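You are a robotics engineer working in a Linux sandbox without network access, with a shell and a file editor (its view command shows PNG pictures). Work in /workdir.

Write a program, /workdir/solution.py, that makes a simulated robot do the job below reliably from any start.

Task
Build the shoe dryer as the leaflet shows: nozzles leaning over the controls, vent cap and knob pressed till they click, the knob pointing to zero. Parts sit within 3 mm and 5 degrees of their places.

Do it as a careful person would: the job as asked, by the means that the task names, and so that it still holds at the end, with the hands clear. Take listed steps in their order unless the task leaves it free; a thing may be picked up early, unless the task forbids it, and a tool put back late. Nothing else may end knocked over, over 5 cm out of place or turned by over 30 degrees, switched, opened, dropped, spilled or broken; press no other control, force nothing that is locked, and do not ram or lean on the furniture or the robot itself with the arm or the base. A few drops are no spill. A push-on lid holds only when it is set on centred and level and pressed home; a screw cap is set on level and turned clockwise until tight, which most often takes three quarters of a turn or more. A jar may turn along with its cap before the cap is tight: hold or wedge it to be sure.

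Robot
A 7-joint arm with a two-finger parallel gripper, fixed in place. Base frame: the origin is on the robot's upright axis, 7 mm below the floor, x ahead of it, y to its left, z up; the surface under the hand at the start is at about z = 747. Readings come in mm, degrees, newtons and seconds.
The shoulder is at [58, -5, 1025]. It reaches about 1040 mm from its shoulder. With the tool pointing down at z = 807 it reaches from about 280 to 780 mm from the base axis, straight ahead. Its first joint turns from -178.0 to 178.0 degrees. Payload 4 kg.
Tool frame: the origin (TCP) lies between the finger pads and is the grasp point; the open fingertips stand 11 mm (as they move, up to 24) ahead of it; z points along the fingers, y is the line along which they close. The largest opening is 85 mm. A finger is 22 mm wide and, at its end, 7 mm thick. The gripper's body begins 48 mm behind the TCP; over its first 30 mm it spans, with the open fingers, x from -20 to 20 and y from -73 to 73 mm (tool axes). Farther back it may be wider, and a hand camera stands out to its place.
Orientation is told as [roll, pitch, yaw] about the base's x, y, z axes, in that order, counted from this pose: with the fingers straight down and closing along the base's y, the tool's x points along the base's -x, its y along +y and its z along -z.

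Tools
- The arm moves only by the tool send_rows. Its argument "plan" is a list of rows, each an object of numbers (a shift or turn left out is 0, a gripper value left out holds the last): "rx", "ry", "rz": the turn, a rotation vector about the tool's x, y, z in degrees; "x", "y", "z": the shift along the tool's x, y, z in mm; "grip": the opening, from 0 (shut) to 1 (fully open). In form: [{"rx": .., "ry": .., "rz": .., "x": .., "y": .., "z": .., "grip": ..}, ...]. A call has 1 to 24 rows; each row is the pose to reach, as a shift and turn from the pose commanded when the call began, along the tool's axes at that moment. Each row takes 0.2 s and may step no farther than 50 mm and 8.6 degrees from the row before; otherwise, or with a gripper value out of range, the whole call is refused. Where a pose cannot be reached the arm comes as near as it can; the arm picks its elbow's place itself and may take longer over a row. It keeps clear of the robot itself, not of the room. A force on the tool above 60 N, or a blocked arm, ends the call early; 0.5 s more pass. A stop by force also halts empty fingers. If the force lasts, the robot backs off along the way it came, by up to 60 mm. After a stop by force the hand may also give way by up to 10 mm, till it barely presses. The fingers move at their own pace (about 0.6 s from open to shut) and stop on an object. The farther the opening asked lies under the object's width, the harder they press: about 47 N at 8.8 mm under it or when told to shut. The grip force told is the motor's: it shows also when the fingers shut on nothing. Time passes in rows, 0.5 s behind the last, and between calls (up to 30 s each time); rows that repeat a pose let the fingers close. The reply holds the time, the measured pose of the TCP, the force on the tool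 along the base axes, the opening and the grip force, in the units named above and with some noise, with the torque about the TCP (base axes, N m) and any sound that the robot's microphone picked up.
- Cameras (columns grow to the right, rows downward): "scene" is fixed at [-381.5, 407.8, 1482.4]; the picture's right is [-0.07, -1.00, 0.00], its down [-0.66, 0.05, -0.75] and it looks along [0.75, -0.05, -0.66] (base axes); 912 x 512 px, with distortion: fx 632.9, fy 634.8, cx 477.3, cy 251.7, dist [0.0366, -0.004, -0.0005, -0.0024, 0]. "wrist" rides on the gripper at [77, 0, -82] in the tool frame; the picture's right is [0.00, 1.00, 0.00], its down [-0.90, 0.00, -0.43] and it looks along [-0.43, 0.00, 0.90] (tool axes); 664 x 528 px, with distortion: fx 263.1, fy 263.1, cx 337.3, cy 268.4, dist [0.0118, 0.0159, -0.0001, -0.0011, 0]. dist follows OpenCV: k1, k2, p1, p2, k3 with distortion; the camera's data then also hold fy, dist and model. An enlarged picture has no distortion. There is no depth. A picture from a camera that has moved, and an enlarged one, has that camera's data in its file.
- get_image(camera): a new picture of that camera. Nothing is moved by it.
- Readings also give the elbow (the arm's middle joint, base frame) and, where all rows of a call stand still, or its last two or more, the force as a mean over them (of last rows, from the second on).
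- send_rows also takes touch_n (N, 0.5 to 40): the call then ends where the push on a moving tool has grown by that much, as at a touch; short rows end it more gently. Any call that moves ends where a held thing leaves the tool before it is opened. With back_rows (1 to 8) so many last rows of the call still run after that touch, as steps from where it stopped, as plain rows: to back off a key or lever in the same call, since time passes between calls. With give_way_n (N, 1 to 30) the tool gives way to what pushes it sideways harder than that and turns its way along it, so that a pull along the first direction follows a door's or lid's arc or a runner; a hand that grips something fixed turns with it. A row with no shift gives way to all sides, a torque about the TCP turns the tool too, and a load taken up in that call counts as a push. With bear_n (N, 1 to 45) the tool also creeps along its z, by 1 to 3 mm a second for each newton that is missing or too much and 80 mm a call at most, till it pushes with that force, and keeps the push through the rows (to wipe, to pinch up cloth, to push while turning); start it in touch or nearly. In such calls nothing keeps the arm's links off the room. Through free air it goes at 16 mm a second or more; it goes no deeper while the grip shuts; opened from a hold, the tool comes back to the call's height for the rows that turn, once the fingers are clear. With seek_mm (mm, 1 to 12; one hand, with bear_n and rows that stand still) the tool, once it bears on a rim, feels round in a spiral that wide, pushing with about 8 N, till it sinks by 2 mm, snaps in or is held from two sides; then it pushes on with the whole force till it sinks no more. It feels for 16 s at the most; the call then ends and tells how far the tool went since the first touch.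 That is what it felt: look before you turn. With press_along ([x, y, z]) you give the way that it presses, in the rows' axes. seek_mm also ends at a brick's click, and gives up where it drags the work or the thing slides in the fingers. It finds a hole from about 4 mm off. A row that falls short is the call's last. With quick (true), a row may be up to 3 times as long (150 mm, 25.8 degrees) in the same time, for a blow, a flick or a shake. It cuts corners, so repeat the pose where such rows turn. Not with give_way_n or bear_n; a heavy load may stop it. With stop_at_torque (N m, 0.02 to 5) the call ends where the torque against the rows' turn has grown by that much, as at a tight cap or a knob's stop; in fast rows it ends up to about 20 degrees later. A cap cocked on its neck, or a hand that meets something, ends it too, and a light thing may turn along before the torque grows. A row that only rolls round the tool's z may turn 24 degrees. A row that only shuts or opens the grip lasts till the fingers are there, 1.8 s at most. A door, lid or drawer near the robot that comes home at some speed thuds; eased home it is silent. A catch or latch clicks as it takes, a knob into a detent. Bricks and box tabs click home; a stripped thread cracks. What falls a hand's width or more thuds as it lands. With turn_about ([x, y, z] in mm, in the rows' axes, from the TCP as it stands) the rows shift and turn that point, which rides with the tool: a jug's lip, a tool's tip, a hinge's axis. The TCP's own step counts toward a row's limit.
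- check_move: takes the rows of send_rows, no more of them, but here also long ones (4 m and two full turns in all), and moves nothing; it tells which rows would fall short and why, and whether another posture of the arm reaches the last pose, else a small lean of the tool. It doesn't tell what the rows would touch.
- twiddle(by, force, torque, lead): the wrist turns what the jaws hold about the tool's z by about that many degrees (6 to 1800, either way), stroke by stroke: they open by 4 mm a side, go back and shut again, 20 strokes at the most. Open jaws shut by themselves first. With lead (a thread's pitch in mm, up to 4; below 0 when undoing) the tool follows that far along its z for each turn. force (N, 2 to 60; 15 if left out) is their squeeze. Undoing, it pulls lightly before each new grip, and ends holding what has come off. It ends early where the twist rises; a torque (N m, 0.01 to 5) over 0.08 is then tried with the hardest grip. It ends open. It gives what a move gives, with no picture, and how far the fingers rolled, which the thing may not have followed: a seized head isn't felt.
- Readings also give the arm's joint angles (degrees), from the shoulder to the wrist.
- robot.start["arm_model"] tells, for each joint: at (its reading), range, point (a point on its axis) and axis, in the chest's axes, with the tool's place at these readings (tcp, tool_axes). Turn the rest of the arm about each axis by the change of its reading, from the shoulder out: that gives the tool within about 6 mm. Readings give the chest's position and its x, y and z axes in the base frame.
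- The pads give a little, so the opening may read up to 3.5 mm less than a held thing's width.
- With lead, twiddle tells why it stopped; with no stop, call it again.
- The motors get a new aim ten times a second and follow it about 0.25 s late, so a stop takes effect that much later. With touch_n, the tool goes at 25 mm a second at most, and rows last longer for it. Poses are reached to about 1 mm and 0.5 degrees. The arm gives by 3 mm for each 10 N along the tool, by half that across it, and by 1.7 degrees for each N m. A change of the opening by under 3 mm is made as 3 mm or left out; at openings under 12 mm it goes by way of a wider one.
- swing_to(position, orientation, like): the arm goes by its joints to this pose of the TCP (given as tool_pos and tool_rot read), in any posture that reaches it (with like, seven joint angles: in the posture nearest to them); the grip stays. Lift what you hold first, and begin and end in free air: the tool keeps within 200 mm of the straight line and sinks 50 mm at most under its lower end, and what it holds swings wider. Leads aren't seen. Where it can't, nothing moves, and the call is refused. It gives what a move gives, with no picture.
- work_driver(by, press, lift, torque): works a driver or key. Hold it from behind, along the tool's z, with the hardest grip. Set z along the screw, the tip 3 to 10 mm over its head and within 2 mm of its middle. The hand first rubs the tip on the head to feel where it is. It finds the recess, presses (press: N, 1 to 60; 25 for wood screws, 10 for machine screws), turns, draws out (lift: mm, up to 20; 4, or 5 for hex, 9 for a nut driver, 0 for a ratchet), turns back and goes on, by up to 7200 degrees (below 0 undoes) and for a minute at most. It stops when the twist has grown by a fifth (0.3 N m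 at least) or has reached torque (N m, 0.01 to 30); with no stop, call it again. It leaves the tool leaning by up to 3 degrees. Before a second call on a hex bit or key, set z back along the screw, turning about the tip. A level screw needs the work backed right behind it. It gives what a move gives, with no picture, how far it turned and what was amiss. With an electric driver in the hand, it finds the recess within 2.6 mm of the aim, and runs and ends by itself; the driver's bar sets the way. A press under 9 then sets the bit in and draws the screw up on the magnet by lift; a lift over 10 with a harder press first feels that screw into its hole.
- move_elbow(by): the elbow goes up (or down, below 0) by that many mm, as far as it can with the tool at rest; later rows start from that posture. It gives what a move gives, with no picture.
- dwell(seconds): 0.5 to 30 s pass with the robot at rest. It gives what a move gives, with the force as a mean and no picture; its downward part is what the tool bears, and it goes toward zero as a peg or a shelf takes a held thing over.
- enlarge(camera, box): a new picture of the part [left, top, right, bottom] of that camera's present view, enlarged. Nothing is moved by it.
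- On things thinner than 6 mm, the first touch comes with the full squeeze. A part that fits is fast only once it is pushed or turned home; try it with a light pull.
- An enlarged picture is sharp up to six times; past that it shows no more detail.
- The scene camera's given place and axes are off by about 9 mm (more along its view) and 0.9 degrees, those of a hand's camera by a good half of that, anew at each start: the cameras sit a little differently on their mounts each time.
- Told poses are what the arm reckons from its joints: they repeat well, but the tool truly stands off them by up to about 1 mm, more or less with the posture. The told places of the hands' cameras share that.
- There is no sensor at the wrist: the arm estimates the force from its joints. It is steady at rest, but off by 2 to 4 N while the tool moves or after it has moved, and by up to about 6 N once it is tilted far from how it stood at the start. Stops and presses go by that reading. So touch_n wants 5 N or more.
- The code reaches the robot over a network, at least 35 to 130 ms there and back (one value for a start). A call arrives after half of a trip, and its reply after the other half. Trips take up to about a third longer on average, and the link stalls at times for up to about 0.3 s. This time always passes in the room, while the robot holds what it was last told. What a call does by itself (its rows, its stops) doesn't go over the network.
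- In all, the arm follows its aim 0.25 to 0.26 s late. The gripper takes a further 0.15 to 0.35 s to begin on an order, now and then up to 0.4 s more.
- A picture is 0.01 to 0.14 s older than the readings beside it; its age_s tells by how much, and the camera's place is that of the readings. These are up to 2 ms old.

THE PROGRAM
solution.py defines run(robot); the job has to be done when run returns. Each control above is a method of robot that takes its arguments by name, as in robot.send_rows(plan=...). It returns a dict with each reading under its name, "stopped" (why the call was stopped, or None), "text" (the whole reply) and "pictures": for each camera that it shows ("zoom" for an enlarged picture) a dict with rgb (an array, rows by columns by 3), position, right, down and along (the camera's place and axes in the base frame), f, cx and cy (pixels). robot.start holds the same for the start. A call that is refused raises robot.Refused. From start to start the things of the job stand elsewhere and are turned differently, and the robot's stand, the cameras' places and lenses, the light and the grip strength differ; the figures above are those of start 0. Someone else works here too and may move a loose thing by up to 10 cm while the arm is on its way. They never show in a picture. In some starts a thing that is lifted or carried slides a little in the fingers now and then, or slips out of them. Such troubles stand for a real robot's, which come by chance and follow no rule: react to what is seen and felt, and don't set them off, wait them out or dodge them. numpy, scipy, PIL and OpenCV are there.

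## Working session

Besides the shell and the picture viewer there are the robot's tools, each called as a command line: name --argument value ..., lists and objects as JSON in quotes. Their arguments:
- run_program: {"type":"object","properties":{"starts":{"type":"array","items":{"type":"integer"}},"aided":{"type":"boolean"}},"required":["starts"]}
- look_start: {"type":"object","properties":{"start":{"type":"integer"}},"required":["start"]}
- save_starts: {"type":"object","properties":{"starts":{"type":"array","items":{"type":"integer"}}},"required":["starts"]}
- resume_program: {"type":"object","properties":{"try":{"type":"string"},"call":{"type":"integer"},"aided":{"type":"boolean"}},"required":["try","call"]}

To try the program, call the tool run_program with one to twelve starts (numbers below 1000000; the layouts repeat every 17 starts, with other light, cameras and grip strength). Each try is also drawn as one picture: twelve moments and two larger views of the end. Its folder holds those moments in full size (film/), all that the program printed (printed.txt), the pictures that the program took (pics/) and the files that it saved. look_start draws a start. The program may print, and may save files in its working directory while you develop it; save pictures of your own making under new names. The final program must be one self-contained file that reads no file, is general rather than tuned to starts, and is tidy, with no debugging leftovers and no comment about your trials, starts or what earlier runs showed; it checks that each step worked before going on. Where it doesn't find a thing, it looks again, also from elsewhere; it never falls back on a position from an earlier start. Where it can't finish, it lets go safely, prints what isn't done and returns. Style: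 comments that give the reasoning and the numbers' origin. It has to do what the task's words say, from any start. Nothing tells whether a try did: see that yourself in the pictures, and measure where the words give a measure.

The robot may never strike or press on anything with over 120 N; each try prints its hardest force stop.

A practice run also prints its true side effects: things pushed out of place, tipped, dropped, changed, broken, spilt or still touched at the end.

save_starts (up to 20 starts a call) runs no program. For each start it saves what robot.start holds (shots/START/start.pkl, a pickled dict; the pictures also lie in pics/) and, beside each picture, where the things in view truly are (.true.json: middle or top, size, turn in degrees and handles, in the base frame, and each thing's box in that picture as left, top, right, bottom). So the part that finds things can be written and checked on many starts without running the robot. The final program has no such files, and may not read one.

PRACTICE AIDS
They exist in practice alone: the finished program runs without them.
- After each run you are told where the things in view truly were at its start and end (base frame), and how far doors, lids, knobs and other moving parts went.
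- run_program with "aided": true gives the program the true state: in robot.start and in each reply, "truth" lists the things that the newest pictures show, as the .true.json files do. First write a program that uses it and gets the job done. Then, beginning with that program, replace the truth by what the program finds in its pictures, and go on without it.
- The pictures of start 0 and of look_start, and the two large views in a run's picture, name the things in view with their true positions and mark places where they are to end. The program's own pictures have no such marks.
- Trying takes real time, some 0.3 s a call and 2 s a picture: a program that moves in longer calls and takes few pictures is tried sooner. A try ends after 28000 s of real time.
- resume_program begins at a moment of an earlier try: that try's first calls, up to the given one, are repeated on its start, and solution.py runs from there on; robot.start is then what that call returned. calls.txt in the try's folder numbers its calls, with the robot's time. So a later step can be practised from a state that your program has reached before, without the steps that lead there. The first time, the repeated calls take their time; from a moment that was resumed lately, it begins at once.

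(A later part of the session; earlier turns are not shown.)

```bash
cd /workdir && ls && wc -l src/*.py dev/*.py && cat src/a_geometry.py src/b_things.py src/c_hand.py
```

```text
build.sh
dev
mont.py
pics
runs
shots
solution.py
src
start0
   199 src/a_geometry.py
   134 src/b_things.py
    80 src/c_hand.py
   244 src/d_sight.py
   106 src/e_scene.py
   169 src/f_arm.py
    92 src/g_plan.py
   183 src/h_look.py
   113 src/i_job.py
   144 dev/a_geometry_old.py
   109 dev/c_arm_old.py
     8 dev/calls.py
    16 dev/col.py
    18 dev/fitbase.py
     8 dev/fitbase2.py
    93 dev/fitcore.py
    18 dev/fitnoz.py
    23 dev/fitparts.py
    54 dev/hook.py
    74 dev/lib0.py
    34 dev/mod.py
    12 dev/t1.py
    16 dev/t2.py
    23 dev/t3.py
    16 dev/t4.py
    17 dev/t5.py
  2003 total
import itertools
from functools import cached_property, lru_cache

import cv2
import numpy as np
from scipy.spatial import ConvexHull, cKDTree
from scipy.spatial.transform import Rotation

# ---------------------------------------------------------------------------
# Poses: 4 x 4 matrices, lengths in mm, angles in degrees
# ---------------------------------------------------------------------------

UP = np.array([0.0, 0.0, 1.0])
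inv = np.linalg.inv
norm = np.linalg.norm


def shift(x=0.0, y=0.0, z=0.0):
    pose = np.eye(4)
    pose[:3, 3] = x, y, z
    return pose


def turn(x=0.0, y=0.0, z=0.0):
    """The pose of a rotation vector."""
    pose = np.eye(4)
    pose[:3, :3] = cv2.Rodrigues(np.radians(np.array([x, y, z], float)))[0]
    return pose


def turn_vector(pose):
    return Rotation.from_matrix(pose[:3, :3]).as_rotvec(degrees=True)


def turn_between(a, b):
    return np.degrees(np.arccos(np.clip((np.sum(a[:3, :3] * b[:3, :3]) - 1) / 2, -1, 1)))


def angle_between(u, v):
    return np.degrees(np.arccos(np.clip(np.dot(u, v) / norm(u) / norm(v), -1, 1)))


def turn_onto(u, v):
    """The smallest turn that takes direction u to direction v."""
    axis = np.cross(u, v)
    if norm(axis) < 1e-9:
        axis = np.cross(u, np.eye(3)[np.argmin(np.abs(u))])
    return turn(*(axis / norm(axis) * angle_between(u, v)))


def apply(pose, points):
    return np.asarray(points, float) @ pose[:3, :3].T + pose[:3, 3]


def about(point, motion):
    """The motion, with its turn made about the point."""
    return shift(*point) @ motion @ shift(*-np.asarray(point))


def wrap(angle):
    return (angle + 180.0) % 360.0 - 180.0


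def heading(vector):
    return np.degrees(np.arctan2(vector[1], vector[0]))


def lattice(xs, ys, zs):
    return np.stack(np.meshgrid(xs, ys, zs, indexing="ij"), axis=-1).reshape(-1, 3).astype(float)


# ---------------------------------------------------------------------------
# Shapes: triangle meshes, used both for seeing and for keeping clear
# ---------------------------------------------------------------------------

def oblong(length, width, radius, z, x=0.0, y=0.0, steps=3):
    """A level rectangle with rounded corners, anticlockwise."""
    points = []
    for k, (sx, sy) in enumerate([(1, 1), (-1, 1), (-1, -1), (1, -1)]):
        for a in np.radians(np.linspace(90 * k, 90 * k + 90, steps + 1)):
            points.append([x + sx * (length / 2 - radius) + radius * np.cos(a),
                           y + sy * (width / 2 - radius) + radius * np.sin(a), z])
    return np.array(points)


def rectangle(length, width, z, x=0.0, y=0.0):
    return oblong(length, width, 0.0, z, x, y, steps=0)


def circle(diameter, z, x=0.0, y=0.0, steps=24):
    a = np.arange(steps) * 2 * np.pi / steps
    return np.c_[x + diameter / 2 * np.cos(a), y + diameter / 2 * np.sin(a), np.full(steps, z)]


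def skin(rings, closed):
    n, count = len(rings[0]), len(rings)
    faces = []
    for k in range(count if closed else count - 1):
        low, high = k * n, (k + 1) % count * n
        for i in range(n):
            j = (i + 1) % n
            faces += [(low + i, low + j, high + j), (low + i, high + j, high + i)]
    return np.vstack(rings), faces


def solid(*rings):
    """A body through its cross sections, from the underside up the outside."""
    points, faces = skin(rings, closed=False)
    n = len(rings[0])
    last = len(points) - n
    for i in range(1, n - 1):
        faces += [(0, i + 1, i), (last, last + i, last + i + 1)]
    return points, faces


def tube(*rings):
    """A body with a through hole: up the outside, then down the inside."""
    return skin(rings, closed=True)


def block(length, width, low, high, x=0.0, y=0.0):
    return solid(rectangle(length, width, low, x, y), rectangle(length, width, high, x, y))


def placed(pose, body):
    return apply(pose, body[0]), body[1]


def fillet(radius):
    """A quarter round from a wall to the top, as pairs of (inset, depth under the top)."""
    return [(radius * (1 - np.cos(a)), radius * (1 - np.sin(a))) for a in np.radians([0, 30, 60, 90])]


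def cushion(length, width, low, high, radius):
    """The cross sections of a block with all edges rounded."""
    def ring(inset, z):
        return oblong(length - 2 * inset, width - 2 * inset, radius + 0.1 - inset, z)

    return ([ring(inset, low + depth) for inset, depth in fillet(radius)[::-1]]
            + [ring(inset, high - depth) for inset, depth in fillet(radius)])


def button(diameter, height, radius):
    """A cylinder with its top edge rounded."""
    return solid(circle(diameter, 0),
                 *[circle(diameter - 2 * inset, height - depth) for inset, depth in fillet(radius)])


class Shape:
    """Bodies, and closed lines (marks) that show on their faces."""

    def __init__(self, bodies, marks=()):
        points, faces = np.zeros((0, 3)), []
        for body_points, body_faces in bodies:
            faces += list(np.array(body_faces) + len(points))
            points = np.vstack([points, body_points])
        self.faces = np.array(faces)
        a, b, c = points[self.faces].transpose(1, 0, 2)
        normals = np.cross(b - a, c - a)
        self.normals = normals / np.maximum(norm(normals, axis=1, keepdims=True), 1e-12)
        beside = {}
        for k, face in enumerate(self.faces):
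            for i in range(3):
                beside.setdefault(tuple(sorted((face[i], face[i - 1]))), []).append(k)
        edges, sides = list(beside), list(beside.values())
        # Facets of a round wall meet at 30 degrees at most; a sharper fold shows as a line.
        creased = [self.normals[i] @ self.normals[j] < np.cos(np.radians(38)) for i, j in sides]
        for mark in marks:
            edges += [(len(points) + i, len(points) + (i + 1) % len(mark)) for i in range(len(mark))]
            sides += [(0, 0)] * len(mark)
            creased += [True] * len(mark)
            points = np.vstack([points, mark])
        self.points, self.edges = points, np.array(edges)
        self.sides, self.creased = np.array(sides), np.array(creased)
        self.marked = np.arange(len(edges)) >= len(beside)
        self.low, self.high = points.min(0), points.max(0)
        self.middle = (self.low + self.high) / 2
        self.radius = norm(points - self.middle, axis=1).max()

    @cached_property
    def cloud(self):
        """Points all over the surface, one to a cube of 2 mm, in mixed order."""
        points = []
        for corners in self.points[self.faces]:
            lengths = norm(np.roll(corners, 1, axis=0) - np.roll(corners, -1, axis=0), axis=1)
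            apex, b, c = corners[np.argsort(lengths)]
            across = np.linspace(b, c, int(lengths.min() / 2) + 2)
            points.append(np.linspace(apex, across, int(lengths.max() / 2) + 2).reshape(-1, 3))
        points = np.vstack(points)
        first = np.unique(np.round(points / 2) @ [1, 1e3, 1e6], return_index=True)[1]
        return np.random.default_rng(0).permutation(points[first])

    @cached_property
    def halo(self):
        """Points a little off the surface; farther off for big things, which are sought coarsely."""
        gap = 3 + self.radius / 12
        points = np.random.default_rng(0).uniform(self.low - 2 * gap, self.high + 2 * gap, (6000, 3))
        distance = cKDTree(self.cloud).query(points, distance_upper_bound=1.6 * gap)[0]
        return points[np.isfinite(distance) & (distance > 0.6 * gap)][:400]


# ---------------------------------------------------------------------------
# The kit. Sizes were measured by fitting these shapes to enlarged pictures.
# A thing's origin is the middle of its foot.
# ---------------------------------------------------------------------------

def spigot(foot, top, x=0.0, y=0.0):
    """The cross sections of the chamfered hollow end that the base and the ducts share."""
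    sections = [(36, 26, 6, foot), (36, 26, 6, top - 3), (32.5, 22.5, 6, top),
                (29, 19, 2, top), (29, 19, 2, foot)]
    return [oblong(*section, x, y) for section in sections]


class Kind:
    """A sort of thing.

    turns: in how many turns about its upright it is the same; flips: also upside down.
    pinches: pairs of faces that the pads may take, as (direction of closing, width,
    the faces' level span, their upright span).
    skews: by how many degrees the pads may also meet these faces aslant.
    """

    def __init__(self, name, colour, shape, turns=1, flips=False, pinches=(), skews=(), clicks=False):
        self.name, self.colour, self.shape = name, colour, shape
        self.turns, self.flips, self.clicks = turns, flips, clicks
        self.pinches, self.skews = pinches, skews
        sides = [np.eye(4), about(shape.middle, turn(x=180))] if flips else [np.eye(4)]
        self.symmetries = [turn(z=360 * k / turns) @ side for k in range(turns) for side in sides]

    @cached_property
    def rests(self):
        """The poses in which it can lie on level ground, the upright one first."""
        hull = ConvexHull(self.shape.points)
        centre = self.shape.cloud.mean(0)
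        downs = [-UP]
        for corners, plane in zip(hull.points[hull.simplices], hull.equations):
            # It stays on a facet if the plumb line from its centre goes through that.
            turning = np.cross(corners - centre, np.roll(corners, 1, axis=0) - centre) @ plane[:3]
            stable = turning.min() * turning.max() >= 0
            if stable and all(angle_between(same[:3, :3] @ plane[:3], down) > 20
                              for down in downs for same in self.symmetries):
                downs.append(plane[:3])
        poses = [turn_onto(down, -UP) for down in downs]
        return [shift(*-apply(pose, self.shape.middle)[:2], -apply(pose, self.shape.points)[:, 2].min())
                @ pose for pose in poses]


class Thing:
    def __init__(self, kind, pose):
        self.kind, self.shape, self.pose = kind, kind.shape, pose

    @property
    def middle(self):
        return apply(self.pose, self.shape.middle)

    @property
    def points(self):
        return apply(self.pose, self.shape.points)


def across(length, width, radius, heights):
    return [(0, length, (radius - width / 2, width / 2 - radius), heights),
            (90, width, (radius - length / 2, length / 2 - radius), heights)]


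def all_round(diameter, heights):
    return [(direction, diameter, (-3, 3), heights) for direction in range(0, 180, 30)]


DECK = 52.0                     # the base's top over the table
SPIGOTS = [(-70, 32), (70, 32)]
SLOT, WELL, SHAFT = (-78, -46), (0, -40), (80, -44)

BASE = Kind("dryer base", "pale", Shape(
    [solid(*cushion(250, 150, 2.5, DECK, 5)),
     solid(*[circle(d, z, *SHAFT, steps=12) for d, z in [(6, DECK), (6, 62.5), (4, 64)]]),
     *[tube(*spigot(DECK, 88, *at)) for at in SPIGOTS]],
    [rectangle(51.5, 9.5, DECK, *SLOT), circle(37, DECK, *WELL)]))
LEAFLET = Kind("leaflet", "printed", Shape([placed(shift(y=-70) @ turn(x=-28), block(420, 3, 0, 299))]))
HOLDER = Kind("filter holder", "wood", Shape(
    [block(70, 36, 0, 15.5)], [rectangle(52.5, 10, 15.5)]), turns=2)

FILTER = Kind("air filter", "green", Shape(
    [solid(oblong(50, 8, 1, 0), oblong(50, 8, 1, 48))],
    [apply(turn(x=90), rectangle(40, 26, face, y=17)) for face in (-4.1, 4.1)]),
    turns=2, pinches=across(50, 8, 1, (26, 48)))
PUCK = Kind("cedar puck", "wood", Shape(
    [solid(circle(31, 0), circle(34, 1.5), circle(34, 20.5), circle(31, 22))]),
    turns=12, flips=True, pinches=all_round(34, (1.5, 20.5)))
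CAP = Kind("vent cap", "dark", Shape([button(44, 16.5, 1.3)], [circle(36, 0)]),
           turns=12, pinches=all_round(44, (0, 15)), clicks=True)
KNOB = Kind("timer knob", "dark", Shape(
    [button(30, 18, 1.5)], [rectangle(2.6, 10.7, 18.7, y=8.25), circle(7.5, 0)]),
    turns=12, pinches=all_round(30, (0, 16.5)), clicks=True)
COLLAR = Kind("drip collar", "blue", Shape(
    [tube(oblong(52, 42, 6, 0), oblong(58, 48, 6, 4), oblong(58, 48, 6, 14),
          oblong(37.5, 27.5, 2, 14), oblong(37.5, 27.5, 2, 0))]),
    turns=2, pinches=across(58, 48, 6, (4, 14)))
DUCT = Kind("air duct", "dark", Shape(
    [tube(oblong(43.5, 33.5, 6, 0), oblong(43.5, 33.5, 6, 75), *spigot(75, 105),
          oblong(37.5, 27.5, 2, 0))]),
    turns=2, pinches=across(43.5, 33.5, 6, (45, 75)))
BRIDGE = Kind("duct bridge", "blue", Shape(
    [solid(*cushion(197.5, 44, 0, 8, 1.5))],
    [rectangle(37.5, 27.5, z, x) for x in (-70, 70) for z in (0, 8)]),
    turns=2, flips=True, pinches=[(90, 44, (-45, 45), (1, 7))], skews=(-20, -10, 10, 20))
NOZZLE = Kind("nozzle", "orange", Shape(
    [solid(*[oblong(length, width, radius, z, y=y) for length, width, radius, z, y in [
        (43.5, 33.5, 6, 0, 0), (43.5, 33.5, 6, 25.5, 0), (46, 42, 11, 36.5, -3),
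        (46, 48, 15.5, 50, -9), (38, 40, 15.5, 64, -17), (22, 22, 10.9, 72, -24)]])],
    [oblong(37.5, 27.5, 2, 0)]),
    pinches=[(0, 46, (-3, 15), (36.5, 50))], skews=(-15, 15))


class Seat:
    """A part's place on the base. At the height mouth its foot first meets what takes it."""

    def __init__(self, kind, at, height, mouth):
        self.kind, self.pose, self.depth = kind, shift(*at, height), mouth - height

    def poses(self, base):
        # The knob's body is round, but its pointer has to stand at the 0, along the base's y.
        ways = [np.eye(4)] if self.kind is KNOB else self.kind.symmetries
        return [base.pose @ self.pose @ way for way in ways]


# The leaflet's steps, in its order. Unturned, a nozzle leans over the controls.
SEATS = [Seat(FILTER, SLOT, 24, DECK), Seat(PUCK, WELL, 40, DECK),
         Seat(CAP, WELL, DECK, 62), Seat(KNOB, SHAFT, DECK, 64),
         *[Seat(COLLAR, at, DECK, 88) for at in SPIGOTS],
         *[Seat(DUCT, at, 66, 88) for at in SPIGOTS],
         Seat(BRIDGE, (0, 32), 141, 171),
         *[Seat(NOZZLE, at, 149, 171) for at in SPIGOTS]]


# ---------------------------------------------------------------------------
# The hand, in the tool frame
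# ---------------------------------------------------------------------------

OPENING = 85.0
CAMERA = shift(77, 0, -82) @ turn(y=-25.5) @ turn(z=90)


def fingertip(width):
    """How far the tips stand ahead of the TCP: they swing on links of 57.5 mm,
    from 11 mm when open to 24 mm when shut."""
    return np.sqrt(57.5 ** 2 - (width / 2 - 5.6) ** 2) - 33.0


def box(x, y, z):
    """A box from its three spans, as (pose of its middle, half sizes)."""
    spans = np.array([x, y, z], float)
    return shift(*spans.mean(1)), np.abs(spans[:, 1] - spans[:, 0]) / 2


def link(start, end, half_x, half_thick):
    """A box round a finger link whose pivots lie at these (y, z)."""
    (y0, z0), (y1, z1) = start, end
    pose = shift(0, (y0 + y1) / 2, (z0 + z1) / 2) @ turn(x=heading([y1 - y0, z1 - z0]))
    return pose, np.array([half_x, np.hypot(y1 - y0, z1 - z0) / 2 + 6, half_thick])


def finger_boxes(width):
    """The pads and their linkages, measured in pictures of the hand."""
    tip, gap = fingertip(width), width / 2
    swing = np.arccos((gap - 5.6) / 57.5) - 0.99
    boxes = []
    for s in (1, -1):
        crank = (s * (30.6 + 31.7 * np.cos(swing)), -83.5 + 31.7 * np.sin(swing))
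        inner, outer = (s * (gap + 7.6), tip - 44.5), (s * (gap + 25.6), tip - 51)
        boxes += [box((-11, 11), (s * gap, s * (gap + 7)), (tip - 37.5, tip)),
                  box((-8, 8), (s * (gap + 7), s * (gap + 13)), (tip - 38, tip - 3)),
                  link((s * 13.2, -77.5), inner, 19.5, 6),
                  link(inner, outer, 14, 9),
                  link(crank, outer, 14, 6)]
    return boxes


BODY_BOXES = [box((-20, 20), (-58, 58), (-92, -64)),                    # palm and cranks
              box((-36, 36), (-22, 22), (-92, -66)),                    # the palm's round middle
              box((-39, 39), (-42, 42), (-135, -88)),                   # motor housing
              box((-58, -30), (-18, 18), (-113, -73)),                  # plug box
              (CAMERA @ shift(z=-14), np.array([14.0, 14.0, 14.0])),    # camera
              box((35, 75), (-7, 7), (-122, -95)),                      # its bracket
              box((35, 82), (-47, 47), (-165, -133)),                   # the wrist's sensor head
              box((-43, 43), (-43, 43), (-355, -135))]                  # wrist


def finger_triangles(width):
    """What the fingers hide from the camera, with 1.5 mm to spare."""
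    triangles = []
    for pose, half in finger_boxes(width) + BODY_BOXES[:2]:
        x, y, z = half + 1.5
        points, faces = placed(pose, block(2 * x, 2 * y, -z, z))
        triangles.append(points[faces])
    return np.array(triangles)


def box_points(boxes, spacing):
    """Points all over the boxes' faces."""
    points = []
    for pose, half in boxes:
        grid = lattice(*[np.linspace(-h, h, int(2 * h / spacing) + 2) for h in half])
        points.append(apply(pose, grid[np.isclose(np.abs(grid), half).any(1)]))
    return np.vstack(points)


@lru_cache(maxsize=None)
def finger_points(width):
    return box_points(finger_boxes(width), 10)


BODY_POINTS = box_points(BODY_BOXES, 20)
```

```bash
cd /workdir && cat src/d_sight.py src/e_scene.py
```

```text
# ---------------------------------------------------------------------------
# Seeing: colours tell roughly where a thing is, its edges tell exactly
# ---------------------------------------------------------------------------

# Hues and least and most strength of each colour, as read from pictures of the kit.
COLOURS = {"table": ((180, 258), 0.13, 0.5), "green": ((180, 268), 0.47, 9), "blue": ((90, 175), 0.25, 9),
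           "wood": ((272, 350), 0.22, 0.85), "orange": ((272, 355), 0.55, 9)}


def chroma(rgb):
    """Log red and log blue over green. With the camera's soft highlights stretched
    again, these are much the same in shade and in sunlight."""
    rgb = np.asarray(rgb, np.float32)
    tone = np.log(rgb + 8) - 0.2 * np.log(1 - (rgb / 275) ** 3)
    return tone[..., [0, 2]] - tone[..., [1]]


class Eye:
    """What is learnt about a camera: how it sits on its mount, and how it shows grey."""

    def __init__(self, picture):
        self.error = np.eye(4)
        tints = chroma(picture["rgb"]).reshape(-1, 2)
        # The green table fills much of the first picture; its chroma lies 0.2 under grey's.
        self.grey = np.median(tints[(tints < [-0.06, -0.1]).all(1)], axis=0) + 0.2


class View:
    """One picture, with the camera's pose and the triangles of the fingers in it."""

    def __init__(self, picture, eye, fingers=np.zeros((0, 12, 3, 3))):
        self.eye, self.fingers = eye, fingers
        self.told = shift(*picture["position"])
        axes = np.c_[picture["right"], picture["down"], picture["along"]]
        self.told[:3, :3] = Rotation.from_matrix(axes).as_matrix()
        self.focus = np.array([picture["f"], picture.get("fy", picture["f"])])
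        self.centre = np.array([picture["cx"], picture["cy"]])
        self.rgb = np.asarray(picture["rgb"], np.uint8)
        self.size = np.array(self.rgb.shape[1::-1])
        self.frame = np.pad(np.ones(self.size[::-1] - 12, np.uint8), 6)
        if "dist" in picture:
            lens = np.vstack([np.c_[np.diag(self.focus), self.centre], UP])
            self.rgb, self.frame = (cv2.undistort(image, lens, np.array(picture["dist"], float))
                                    for image in (self.rgb, self.frame))

    @property
    def pose(self):
        return self.told @ self.eye.error

    @cached_property
    def tone(self):
        """Log brightness, so that an edge is as strong in shade as in light."""
        return cv2.GaussianBlur(np.log(self.rgb.astype(np.float32) + 20), (0, 0), 0.8)

    @cached_property
    def grain(self):
        return np.median(norm(self.tone[::4, 2:] - self.tone[::4, :-2], axis=2))

    @cached_property
    def colours(self):
        """A mask for each colour."""
        rgb = cv2.GaussianBlur(self.rgb, (0, 0), 0.8)
        red, blue = np.moveaxis(chroma(rgb) - self.eye.grey, -1, 0)
        hue, strength, light = heading([red, blue]) % 360, np.hypot(red, blue), rgb[..., 1]
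        masks = {name: (hue > hues[0]) & (hue < hues[1]) & (strength > least) & (strength < most)
                 for name, (hues, least, most) in COLOURS.items()}
        grey = (strength < 0.28) & ~masks["table"]
        # The exposure adapts, so pale and dark are told against the table. Dark walls mirror its green.
        level = np.median(light[masks["table"]] if masks["table"].any() else light)
        masks["dark"] = (grey & (light < 1.15 * level)) | (masks["table"] & (light < 0.4 * level))
        masks["pale"] = (grey & (light > 0.7 * level)) | (rgb.min(axis=2) > 225)
        masks["printed"] = ~masks["table"]
        return masks

    def local(self, points):
        return apply(inv(self.pose), points)

    def pixels(self, local):
        return local[..., :2] / np.maximum(local[..., 2:], 1.0) * self.focus + self.centre

    def cover(self, bodies):
        """The pixels within the convex outlines of the bodies, each given by its points."""
        mask = np.zeros_like(self.frame)
        for points in bodies:
            local = self.local(points)
            corners = self.pixels(local[local[..., 2] > 5]).astype(np.int32)
            if len(corners) > 2:
                cv2.fillConvexPoly(mask, cv2.convexHull(corners), 1)
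        return cv2.dilate(mask, np.ones((3, 3))) > 0

    def votes(self, colour, bodies=()):
        """Per pixel: 1 for the colour, -1 for another, 0 where a finger or one of the bodies shows."""
        return np.where(self.colours[colour], 1, -1) * self.frame * ~self.cover([*self.fingers, *bodies])

    def read(self, image, local):
        columns, rows = np.moveaxis(np.clip(self.pixels(local) + 0.5, 0, self.size - 1).astype(int), -1, 0)
        return image[rows, columns]


def hidden(points, triangles):
    """Which points lie over 1 mm behind one of the triangles, seen from the origin."""
    volume = np.einsum("ij,ij->i", triangles[:, 0], np.cross(triangles[:, 1], triangles[:, 2]))
    triangles, volume = triangles[volume < -1e-6], volume[volume < -1e-6, None]
    a, b, c = (points @ (np.cross(triangles[:, i - 2], triangles[:, i - 1]) / volume).T for i in range(3))
    return ((a > 0) & (b > 0) & (c > 0) & (a + b + c > 1 + 1 / norm(points, axis=1)[:, None])).any(1)


def likeness(thing, views, votes, shifts):
    """For each shift of the thing: how well its colour fills its outline and ends there
    (1 at best), and in how many views that could be judged."""
    total, seen = np.zeros(len(shifts)), np.zeros(len(shifts))
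    for view, vote in zip(views, votes):
        pose = inv(view.pose) @ thing.pose
        moves = (shifts @ view.pose[:3, :3])[:, None]
        within = view.read(vote, apply(pose, thing.shape.cloud[:70]) + moves)
        if not within.any():
            continue
        halo = apply(pose, thing.shape.halo)
        halo = halo[~hidden(10 * halo, apply(pose, thing.shape.points)[thing.shape.faces])][:70]
        beside = view.read(vote, halo + moves)
        shown = np.abs(within).mean(1)
        total += (within > 0).mean(1) - shown * ((beside > 0) + 0.3 * (beside == 0)).mean(1)
        seen += shown
    return total / (seen + 0.3), seen


def edge_points(thing, view, others):
    """Points, 5 pixels apart, on the edges of the thing that the view should show,
    in the camera's frame, and the directions across these edges in the picture."""
    shape, pose = thing.shape, inv(view.pose) @ thing.pose
    corners = apply(pose, shape.points)
    facing = np.einsum("ij,ij->i", shape.normals @ pose[:3, :3].T, corners[shape.faces[:, 0]]) < 0
    one, other = facing[shape.sides].T
    ends = corners[shape.edges[(one != other) | (shape.creased & one) | shape.marked]]
    ends = ends[ends[..., 2].min(1) > 20]
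    along = view.pixels(ends[:, 1]) - view.pixels(ends[:, 0])
    lengths = norm(along, axis=1) + 1e-9
    marks = np.arange(2.5, lengths.sum(), 5.0)
    k = np.searchsorted(np.cumsum(lengths), marks)
    share = ((np.cumsum(lengths)[k] - marks) / lengths[k])[:, None]
    points = ends[k, 0] * share + ends[k, 1] * (1 - share)
    normals = along[k, ::-1] * [1, -1] / lengths[k, None]
    keep = view.read(view.frame, points) > 0
    middle = apply(pose, shape.middle)
    for triangles in [view.fingers.reshape(-1, 3, 3)] + [t.points[t.shape.faces] for t in others if t is thing
                                       or overlap(middle, shape.radius, view.local(t.middle), t.shape.radius)]:
        keep[keep] = ~hidden(points[keep], view.local(triangles))
    return points[keep], normals[keep]


def overlap(middle, radius, other_middle, other_radius):
    """Whether two balls may cover each other, seen from the origin."""
    spread = np.arcsin(np.minimum([radius / norm(middle), other_radius / norm(other_middle)], 1)).sum()
    return angle_between(middle, other_middle) < np.degrees(spread)


def nearest_edges(view, points, normals, reach):
    """How far (mm) along its normal each point finds an edge, and how clear that is (0 to 1)."""
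    scale = view.focus[0] / points[:, 2]
    reach = np.maximum(reach * scale, 2.5)[:, None]
    steps = np.arange(-int(reach.max()) - 3, int(reach.max()) + 4)
    lines = view.pixels(points)[:, None] + normals[:, None] * steps[:, None]
    sideways = (normals[:, ::-1] * [1, -1])[:, None]
    profile = np.mean([cv2.remap(view.tone, (lines + k * sideways).astype(np.float32), None,
                                 cv2.INTER_LINEAR, borderMode=cv2.BORDER_REPLICATE)
                       for k in (-1.7, 0, 1.7)], axis=0)
    slope = norm(profile[:, 2:] - profile[:, :-2], axis=2)
    before, here, after = slope[:, :-2], slope[:, 1:-1], slope[:, 2:]
    peak = (here > before) & (here >= after) & (here > max(0.04, 2 * view.grain))
    offset = steps[2:-2] + peak * 0.5 * (before - after) / np.minimum(before - 2 * here + after, -1e-9)
    clear = (peak & (np.abs(offset) < reach)) * np.sqrt(np.minimum(here / 0.3, 1))
    best = np.arange(len(points)), np.argmax(clear * np.exp(-2 * (offset / reach) ** 2), axis=1)
    return offset[best] / scale, clear[best]


# How far a first guess may be off: shifts along, then turns about, three axes.
LEVEL = (20, 20, 10, 0.05, 0.05, 20)        # stands level at some height
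STANDING = (20, 20, 0.3, 0.05, 0.05, 20)    # stands on the table
FREE = (20, 20, 20, 20, 20, 20)
MOUNT = (6, 6, 10, 0.6, 0.6, 0.6)            # a camera on its mount, as specified


def fit(group, views, others, slack, reach, axes=np.eye(3), calibrate=False):
    """Moves the things of the group as one, till their edges lie on those in the views.

    Edges are first sought within reach (mm), then ever nearer. With calibrate, the
    camera's seat on its mount is fitted too. Returns how many edge points found an
    edge where it should be, and how many were looked for.
    """
    eye, moved = views[0].eye, np.zeros(12)
    stiffness = np.diag(np.r_[slack, np.multiply(MOUNT, 1 if calibrate else 1e-6)] ** -2.0)
    while True:
        middle, found = group[0].middle, []
        for view, thing in itertools.product(views, group):
            points, normals = edge_points(thing, view, [*group, *others])
            if len(points):
                # A point's shift along this direction is what moves it across its edge.
                across_edge = np.c_[normals, -np.sum(normals * points[:, :2], axis=1) / points[:, 2]]
                to_axes = view.pose[:3, :3].T @ axes
                lever = np.radians(np.cross(points - view.local(middle), across_edge))
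                effect = np.c_[across_edge @ to_axes, lever @ to_axes,
                               -across_edge, -np.radians(np.cross(points, across_edge))]
                pixel = np.maximum(points[:, 2] / view.focus[0], 0.5)
                found.append((effect, *nearest_edges(view, points, normals, reach), pixel))
        if not found:
            return 0, 1
        effect, offset, clear, pixel = map(np.concatenate, zip(*found))
        step = np.zeros(12)
        for _ in range(6):
            miss = (offset - effect @ step) / np.maximum(reach / 4, pixel / 2)
            weighted = effect.T * (clear / (1 + miss ** 2) * (0.5 / pixel) ** 2)
            step = np.linalg.solve(weighted @ effect + stiffness, weighted @ offset - stiffness @ moved)
        moved += step
        for thing in group:
            thing.pose = about(middle, shift(*axes @ step[:3]) @ turn(*axes @ step[3:6])) @ thing.pose
        eye.error = eye.error @ shift(*step[6:9]) @ turn(*step[9:])
        if reach < 0.9:
            return np.sum((clear > 0) & (np.abs(offset - effect @ step) < pixel)), len(offset)
        reach *= 0.72


def guesses(kind, views, votes, feet, rests):
    """Likely poses with the foot at one of the feet, as (likeness, pose), the best first."""
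    # Steps of yaw that move the thing's rim by about 8 mm, but no finer than 6 degrees.
    yaws = np.linspace(0, 360, 12 * int(np.clip(kind.shape.radius / 15, 2, 5)), endpoint=False)
    centre, tried, found = feet.mean(0), [], []
    for rest, yaw in itertools.product(rests, yaws):
        pose = turn(z=yaw) @ rest
        alike = np.reshape(tried, (-1, 9)) @ pose[:3, :3].ravel() > 1 + 2 * np.cos(np.radians(3))
        if not alike.any():
            tried += [(pose @ same)[:3, :3] for same in kind.symmetries]
            scores = likeness(Thing(kind, shift(*centre) @ pose), views, votes, feet - centre)[0]
            found.append((scores.max(), shift(*feet[scores.argmax()]) @ pose))
    return sorted(found, key=lambda guess: -guess[0])


def best_fit(kind, poses, views, others, slack, reach, axes=np.eye(3)):
    """Fits each pose; returns the thing whose edges are borne out best, and their share."""
    things = [Thing(kind, pose) for pose in poses]
    met, sought = np.transpose([fit([thing], views, others, slack, reach, axes) for thing in things])
    best = np.argmax(met * (met / sought) ** 2)
    return things[best], met[best] / sought[best]


# ---------------------------------------------------------------------------
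# The table and what is known to be on it
# ---------------------------------------------------------------------------

class Scene:
    def __init__(self):
        self.height = 740.0     # the table's top, to 15 mm, until the base has been measured
        self.sides = None       # the lines of the table's edges
        self.table = None       # points all over it
        self.things = []
        self.props = np.zeros((0, 3))   # points on the wooden rest that the bridge comes on

    def find_table(self, views):
        span = np.arange(-1400, 1400, 20)
        cells = lattice(span, span, [self.height])
        green = np.any([view.read(view.votes("table"), view.local(cells)) > 0 for view in views], axis=0)
        green = cv2.morphologyEx(green.reshape(len(span), -1).astype(np.uint8), cv2.MORPH_OPEN, np.ones((3, 3)))
        self.sides = ConvexHull(cells[green.ravel() > 0, :2]).equations
        self.table = cells[self.inset(cells) > -1]

    def inset(self, points):
        """How far inside the table's edges the points lie."""
        return -(points[..., :2] @ self.sides[:, :2].T + self.sides[:, 2]).max(-1)

    def others(self, *things):
        return [thing for thing in self.things if thing not in things]

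    def bodies(self, *but):
        return [apply(thing.pose, np.vstack([thing.shape.points, thing.shape.cloud[:1000]]))
                for thing in self.others(*but)]

    def votes(self, views, colour, *sought):
        """The views' votes, with none for known things, or for the colour beyond the table."""
        bodies = self.bodies(*sought)
        return [np.minimum(view.votes(colour, bodies), view.cover([self.table])) for view in views]

    def find_props(self, views, middle):
        """The bridge hides much of its rest, so that is mapped as what shows of it: wood
        (nearly white in sunlight) at the rest's height of 12 mm."""
        span = np.arange(-160, 161, 2)
        cells = lattice(middle[0] + span, middle[1] + span, [self.height + 12])
        shown = np.array([view.read(np.maximum(wood, pale), view.local(cells)) for view, wood, pale
                          in zip(views, self.votes(views, "wood"), self.votes(views, "pale"))])
        wood = ((shown.min(0) >= 0) & (shown.max(0) > 0)).reshape(len(span), -1).astype(np.uint8)
        self.props = cells[cv2.morphologyEx(wood, cv2.MORPH_OPEN, np.ones((2, 2))).ravel() > 0]

    def search(self, kind, views, rests, *sought, raised=0.0):
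        """Likely poses of a thing of the kind, anywhere on the table, the best first."""
        votes = self.votes(views, kind.colour, *sought)
        step = max(4, kind.shape.radius / 12)
        span = np.arange(-1100, 1100, step)
        feet = lattice(span, span, [self.height + raised])
        breadth = (kind.shape.high - kind.shape.low)[:2].min()
        on_table = self.inset(feet) > breadth / 2 - 40
        middles = feet[on_table] + kind.shape.middle[2] * UP
        shown = np.array([view.read(vote, view.local(middles)) for view, vote in zip(views, votes)])
        share = np.zeros(len(feet), np.float32)
        share[on_table] = (shown > 0).sum(0) / np.maximum((shown != 0).sum(0), 1)
        size = int(breadth / step) | 1
        count, patches = cv2.connectedComponents(
            (cv2.blur(share.reshape(len(span), -1), (size, size)) > 0.3).astype(np.uint8))
        found = [guess for patch in range(1, count)
                 for guess in guesses(kind, views, votes, feet[patches.ravel() == patch], rests)[:4]]
        return sorted(found, key=lambda guess: -guess[0])


class Relief:
    """The heights of the table and its things, on a grid. All counts as solid underneath,
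    so a hand that is clear at a pose is also clear all the way up from it."""

    CELL, CELLS = 2.0, 1200

    def __init__(self, scene, *but):
        self.scene = scene
        top = np.full((self.CELLS, self.CELLS), scene.height, np.float32)
        points = np.vstack([scene.props] + [apply(t.pose, t.shape.cloud) for t in scene.others(*but)])
        np.maximum.at(top, self.cells(points[:, 0], points[:, 1]), points[:, 2].astype(np.float32))
        # The fingers keep 4 mm from things, the rest of the hand 14 mm (and 8 mm over them).
        self.tight, self.wide = (
            cv2.dilate(top, cv2.getStructuringElement(cv2.MORPH_ELLIPSE, (size, size))) + over
            for size, over in [(5, 0), (15, 8)])

    def cells(self, x, y):
        return tuple(np.clip(v / self.CELL + self.CELLS / 2, 0, self.CELLS - 1).astype(np.int32) for v in (x, y))

    def gap(self, poses, points, heights):
        """For each pose, how far the points that ride with it stay over the heights."""
        poses = np.reshape(poses, (-1, 4, 4)).astype(np.float32)
        x, y, z = (poses[:, k, :3] @ points.T.astype(np.float32) + poses[:, k, 3:] for k in range(3))
        return (z - heights[self.cells(x, y)]).min(1)

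    def clearance(self, poses, *widths):
        """How far the hand stays over everything, at each of these openings."""
        fingers = np.vstack([finger_points(round(min(width, OPENING))) for width in widths])
        return np.minimum(self.gap(poses, fingers, self.tight), self.gap(poses, BODY_POINTS, self.wide))

    def free_spot(self, near):
        """A roomy spot on the table, at a distance where the hand can lean all ways."""
        room = cv2.distanceTransform((self.tight < self.scene.height + 1).astype(np.uint8), cv2.DIST_L2, 5)
        spots = self.scene.table
        room = np.minimum(self.CELL * room[self.cells(spots[:, 0], spots[:, 1])], self.scene.inset(spots))
        awkward = np.maximum(np.abs(norm((spots - SHOULDER)[:, :2], axis=1) - 560) - 40, 0)
        best = np.argmax(np.minimum(room, 150) - awkward - 0.05 * norm(spots - near, axis=1))
        return np.r_[spots[best, :2], self.scene.height]
```

```bash
cd /workdir && cat src/f_arm.py src/g_plan.py
```

```text
# ---------------------------------------------------------------------------
# The arm. Its lengths are those of robot.start["arm_model"].
# ---------------------------------------------------------------------------

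SHOULDER = np.array([60.0, 0.0, 1025.0])
UPPER_ARM, FOREARM, HAND = 420.8, 314.3, 309.5
LONGEST, SHORTEST = 722.0, 265.0    # shoulder to wrist, with the elbow off its stops
MAST = 126.0                        # the bearing of the mast on the robot's stand, 190 mm from the shoulder
ROW_KEYS = ("x", "y", "z", "rx", "ry", "rz")


class Trouble(Exception):
    """A step did not go as planned."""


def stance_pose(radius, bearing, height, roll=0.0, outward=0.0, sideways=0.0):
    """A tool pose in terms that suit the arm. The fingers point down but for the two
    leans; the roll is about that of the last joint, 0 with the camera on the far side."""
    return (shift(*SHOULDER[:2]) @ turn(z=bearing) @ shift(radius, 0, height)
            @ turn(sideways, -outward) @ turn(z=roll) @ turn(x=180))


def stance_of(pose):
    reach = (pose[:3, 3] - SHOULDER)[:2]
    local = turn(z=-heading(reach)) @ pose
    lean = turn_onto(-UP, local[:3, 2])
    sideways, inward, _ = turn_vector(lean)
    return np.array([norm(reach), heading(reach), pose[2, 3],
                     heading((inv(lean) @ local)[:, 0]), -inward, sideways])


def strain(poses):
    """How awkward each tool pose is with the elbow up: 0 at best, infinite out of reach."""
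    x, y, z, place = np.moveaxis(np.reshape(poses, (-1, 4, 4))[:, :3], 2, 0)
    wrist = place - HAND * z - SHOULDER
    span = norm(wrist, axis=1)
    side = np.cross(UP, wrist) / norm(wrist[:, :2], axis=1, keepdims=True)
    cosine = np.clip((span ** 2 + FOREARM ** 2 - UPPER_ARM ** 2) / (2 * span * FOREARM), -1, 1)[:, None]
    forearm = (cosine * wrist + np.sqrt(1 - cosine ** 2) * np.cross(side, wrist)) / span[:, None]
    # The wrist's hinge lies across forearm and hand; where these are in line, it stays level.
    hinge = np.cross(forearm, z)
    hinge = hinge * np.sign(np.sum(hinge * side, axis=1, keepdims=True)) + 0.2 * side
    plain, roll = (heading([-np.sum(axis * y, axis=1), np.sum(axis * x, axis=1)]) for axis in (side, hinge))
    roll = np.maximum(np.abs(plain), np.abs(plain + wrap(roll - plain)))
    nod, lean = (np.degrees(np.arccos(np.clip(np.sum(z * axis, axis=1), -1, 1))) for axis in (forearm, -UP))
    off_mast = MAST - heading(wrist.T)
    cost = ((lean / 30) ** 2 + (roll / 125) ** 4 + (np.maximum(span - 690, 0) / 40) ** 2
            + (np.maximum(36 - off_mast, 0) / 10) ** 2)
    # The wrist nods to 117 degrees and rolls to 175.
    possible = (span < LONGEST) & (span > SHORTEST) & (nod < 112) & (roll < 160) & (lean < 63) & (off_mast > 20)
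    return np.where(possible, cost, np.inf)


def within_reach(stance):
    """The stance, leaning outward as far as the arm's length makes it."""
    stance = np.array(stance, float)
    while norm(apply(stance_pose(*stance), [0, 0, -HAND]) - SHOULDER) > LONGEST and stance[4] < 75:
        stance[4] += 2
    return stance


def sweep(stances, stride):
    """Poses round the robot through the stances, a row's length apart."""
    poses = []
    for a, b in zip(stances, stances[1:]):
        probes = [stance_pose(*stance) for stance in np.linspace(a, b, 7)]
        rows = 6 * max(max(norm(p[:3, 3] - q[:3, 3]) / stride, turn_between(p, q) / 7.5)
                       for p, q in zip(probes, probes[1:]))
        poses += [stance_pose(*stance) for stance in np.linspace(a, b, int(np.ceil(rows - 1e-3)) + 1)[1:]]
    return poses


def line(a, b, stride):
    """Poses on the straight way from a to b, a row's length apart."""
    move, turning = b[:3, 3] - a[:3, 3], turn_vector(inv(a) @ b)
    rows = int(max(norm(move) / stride, norm(turning) / 5)) + 1
    return [shift(*move * k / rows) @ a @ turn(*turning * k / rows) for k in range(1, rows + 1)]


class Arm:
    """Moves the tool and what it holds, and keeps track of the commanded pose."""

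    def __init__(self, robot):
        self.robot, self.reading = robot, robot.start
        self.aim, self.arrivals = self.pose, 1
        self.held, self.in_hand = None, None
        self.clicks = 0

    @property
    def pose(self):
        roll, pitch, yaw = self.reading["tool_rot"]
        return shift(*self.reading["tool_pos"]) @ turn(z=yaw) @ turn(y=pitch) @ turn(x=roll) @ turn(y=180)

    @property
    def width(self):
        return float(np.clip(self.reading["width"], 0, OPENING))

    def hold(self, thing):
        self.held, self.in_hand = thing, inv(self.pose) @ thing.pose

    def note(self, reading, aim=None):
        """Rows count from the commanded pose, which the tool misses by a chance 0.35 mm at
        each arrival. So the aim is reckoned on, and only drawn toward the readings."""
        self.reading = reading
        self.clicks += "click" in str(reading.get("sound", ""))
        self.arrivals = 1 if aim is None else min(self.arrivals + 1, 5)
        miss = inv(self.pose if aim is None else aim) @ self.pose
        self.aim = (self.pose @ inv(miss) @ shift(*miss[:3, 3] / self.arrivals)
                    @ turn(*turn_vector(miss) / self.arrivals))
        if self.held:
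            self.held.pose = self.pose @ self.in_hand

    def follow(self, poses, width=None, **options):
        """Goes through the poses. Returns whether a touch ended that; other stops are trouble."""
        grip = {} if width is None else {"grip": min(float(width) / OPENING, 1.0)}
        for first in range(0, len(poses), 24):
            batch = poses[first:first + 24]
            plan = [dict(zip(ROW_KEYS, map(float, [*step[:3, 3], *turn_vector(step)])), **grip)
                    for step in inv(self.aim) @ batch]
            reading = self.robot.send_rows(plan=plan, **options)
            stopped = reading["stopped"]
            arrived = not stopped and norm(reading["tool_pos"] - batch[-1][:3, 3]) < 4
            self.note(reading, batch[-1] if arrived and "bear_n" not in options else None)
            if self.held and "left the tool" in reading["text"]:
                name, self.held = self.held.kind.name, None
                raise Trouble(f"the {name} slipped out of the fingers")
            if not arrived and options:
                return True
            if not arrived:
                raise Trouble(f"the arm did not get there ({stopped or 'out of reach'})")
        return False

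    def move(self, pose, stride=20.0, **options):
        return self.follow(line(self.aim, pose, stride), **options)

    def rise(self, height, stride=15.0):
        self.move(shift(z=height) @ self.aim, stride)

    def grip(self, width):
        self.note(self.robot.send_rows(plan=[{"grip": min(float(width) / OPENING, 1.0)}]), self.aim)

    def bear(self, force, **options):
        """Pushes straight down with the force for a second."""
        self.follow([self.aim] * 5, bear_n=force, press_along=(-UP @ self.aim[:3, :3]).tolist(), **options)

    def swing(self, pose):
        """Goes to a pose high over the table by the joints, which brings the elbow up."""
        angles = Rotation.from_matrix((pose @ turn(y=180))[:3, :3]).as_euler("xyz", degrees=True)
        _, bearing, _, roll, _, _ = stance_of(pose)
        self.note(self.robot.swing_to(position=pose[:3, 3].tolist(), orientation=angles.tolist(),
                                      like=[bearing, 0, 0, 90, 0, 70, roll]))

    def travel(self, pose, relief, width=None):
        """Goes up, round and down to the pose, on the lowest way that clears everything."""
        widths = (self.width, width or self.width)
        load = apply(self.in_hand, self.held.shape.cloud[:400]) if self.held else finger_points(0)
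        ends = [stance_of(self.aim), stance_of(pose)]
        lowest = [apply(end, load)[:, 2].min() - relief.scene.height for end in (self.aim, pose)]
        # 120 mm clears any loose part, also one that was moved unseen. The leaflet is passed on the near side.
        for level, radius in itertools.product((120, 150, 190, 240, 300), (np.inf, 640, 540)):
            tops = [end + [0, 0, max(level - low, 0), 0, 0, 0] for end, low in zip(ends, lowest)]
            inner = [np.r_[min(top[0], radius), top[1:]] for top in tops]
            way = [within_reach(stance) for stance in (tops[0], *inner, tops[1])]
            poses = sweep(way, 15) or [stance_pose(*way[0])]
            if min(relief.clearance(poses, *widths).min() - 8, relief.gap(poses, load, relief.wide).min()) > 8:
                return self.follow(sweep([ends[0], *way, ends[1]], 28 if self.held else 45), width)
        raise Trouble("there is no clear way")


# ---------------------------------------------------------------------------
# Choosing grips and viewpoints
# ---------------------------------------------------------------------------

SPARE = 12.0        # how much wider than a part the fingers open
TIP_GAP = 1.7       # the tips stay this far over what is under them


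class Grips:
    """All the ways to hold a kind of part: tool poses in its frame, widths and costs."""

    def __init__(self, kind):
        centre, found = kind.shape.cloud.mean(0), []
        for direction, width, level, upright in kind.pinches:
            frame = turn(z=direction - 90)
            face = apply(frame, lattice(np.arange(level[0], level[1] + 1), [0], np.arange(*upright, 0.5)))
            room = max(np.ptp(level) / 2 - 14, 6)
            offsets = lattice(np.linspace(-room, room, 2 * int(room / 4) + 1), [0],
                              [-8, -6, -4, -2, -1, 0, 1, 2, 3.5, 5, 6.5, 9, 12, 15])
            for side, tilt, skew in itertools.product((0, 180), range(0, 360, 15), (0, *kind.skews)):
                hand = shift(*face.mean(0)) @ frame @ turn(z=side) @ turn(y=180 + tilt) @ turn(x=skew)
                on_face, on_part = (apply(inv(hand), points) for points in (face, kind.shape.points))
                for tips in offsets:
                    x, _, z = (on_face - tips).T
                    # Only the pads' outer 25 mm count: pressed farther back, the fingers curl in.
                    touched = (np.abs(x) < 10) & (z < 0) & (z > -25)
                    if touched.any() and (on_part - tips)[:, 2].min() > -62:
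                        lever = norm((face[touched].mean(0) - centre)[:2])
                        found.append((hand @ shift(*tips) @ shift(z=-fingertip(width)), width, touched.sum(),
                                      lever / 20 + abs(x[touched].mean()) / 20 + abs(skew) / 8 + 0.6 * (tilt % 180 > 0)))
        poses, widths, areas, costs = map(np.array, zip(*found))
        firm = areas > 0.15 * areas.max()
        self.poses, self.widths = poses[firm], widths[firm]
        self.costs = (costs - 1.5 * np.log(areas / areas.max()))[firm]

    def effort(self, pose, relief, among=True):
        """The strain of each grip on the part at this pose, infinite where the hand has no room."""
        tools = pose @ self.poses
        effort = np.where(among, np.maximum(strain(tools), strain(shift(z=40) @ tools)), np.inf)
        for width in set(self.widths):
            these = np.isfinite(effort) & (self.widths == width)
            effort[these] += np.where(relief.clearance(tools[these], width, width + SPARE) > TIP_GAP, 0, np.inf)
        return effort


grips_for = lru_cache(maxsize=None)(Grips)


def plan_move(part, seats, relief, direct=True):
    """Chooses how to take the part: (tool pose in its frame, width, where it goes).

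    It goes to one of the poses in seats if one grip will do for both ends. A part that
    is far off or has fallen over goes by way of a free spot on the table, where it is
    taken anew, as often as it takes to get it upright.
    """
    grips, detour = grips_for(part.kind), 7.0
    taking = grips.effort(part.pose, relief) + grips.costs
    goals = list(seats)
    costs = np.array([grips.effort(seat, relief, np.isfinite(taking) & direct) for seat in seats])
    if (costs + taking).min() > detour:
        spot = shift(*relief.free_spot(part.middle))
        stops = [spot @ turn(z=yaw) @ rest for rest in part.kind.rests for yaw in range(0, 360, 30)]
        there = np.array([grips.effort(stop, relief) for stop in stops])
        onward = np.min([grips.effort(seat, relief) for seat in seats], axis=0)
        for _ in range(3):
            by_stop = there + detour + (there + grips.costs + onward).min(1, keepdims=True)
            onward = np.minimum(onward, by_stop.min(0))
        goals, costs = goals + stops, np.vstack([costs, by_stop])
    goal, grip = np.unravel_index(np.argmin(costs + taking), costs.shape)
    if np.isinf(costs[goal, grip] + taking[grip]):
        raise Trouble(f"the hand has no room to take the {part.kind.name}")
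    return grips.poses[grip], grips.widths[grip], goals[goal], goal < len(seats)


def viewpoints(target, places, wish, relief, others=()):
    """Tool poses that bring the target to each of the places in the camera's frame.
    They share one roll and lean, as near to the wish as reach, room and a free view allow."""
    bearing = heading(target - SHOULDER)
    attitudes = lattice(wish[0] + np.arange(-180, 181, 30), range(-10, 61, 10), (-20, 0, 20))
    turned = np.array([stance_pose(0, bearing, 0, *attitude) for attitude in attitudes])
    turned[:, :3, 3] = target
    cost = np.sum(((attitudes - wish) / [70, 12, 12]) ** 2, axis=1)
    choices = [turned @ shift(*-apply(CAMERA, place)) for place in places]
    for poses in choices:
        cost += strain(poses) + np.where(relief.clearance(poses, 0, OPENING) > 30, 0, np.inf)
        for thing in others:
            cost += 6 * hidden((poses @ CAMERA)[:, :3, 3] - target, thing.points[thing.shape.faces] - target)
    if np.isinf(cost.min()):
        raise Trouble("the camera cannot be brought to look there")
    return [poses[np.argmin(cost)] for poses in choices]
```

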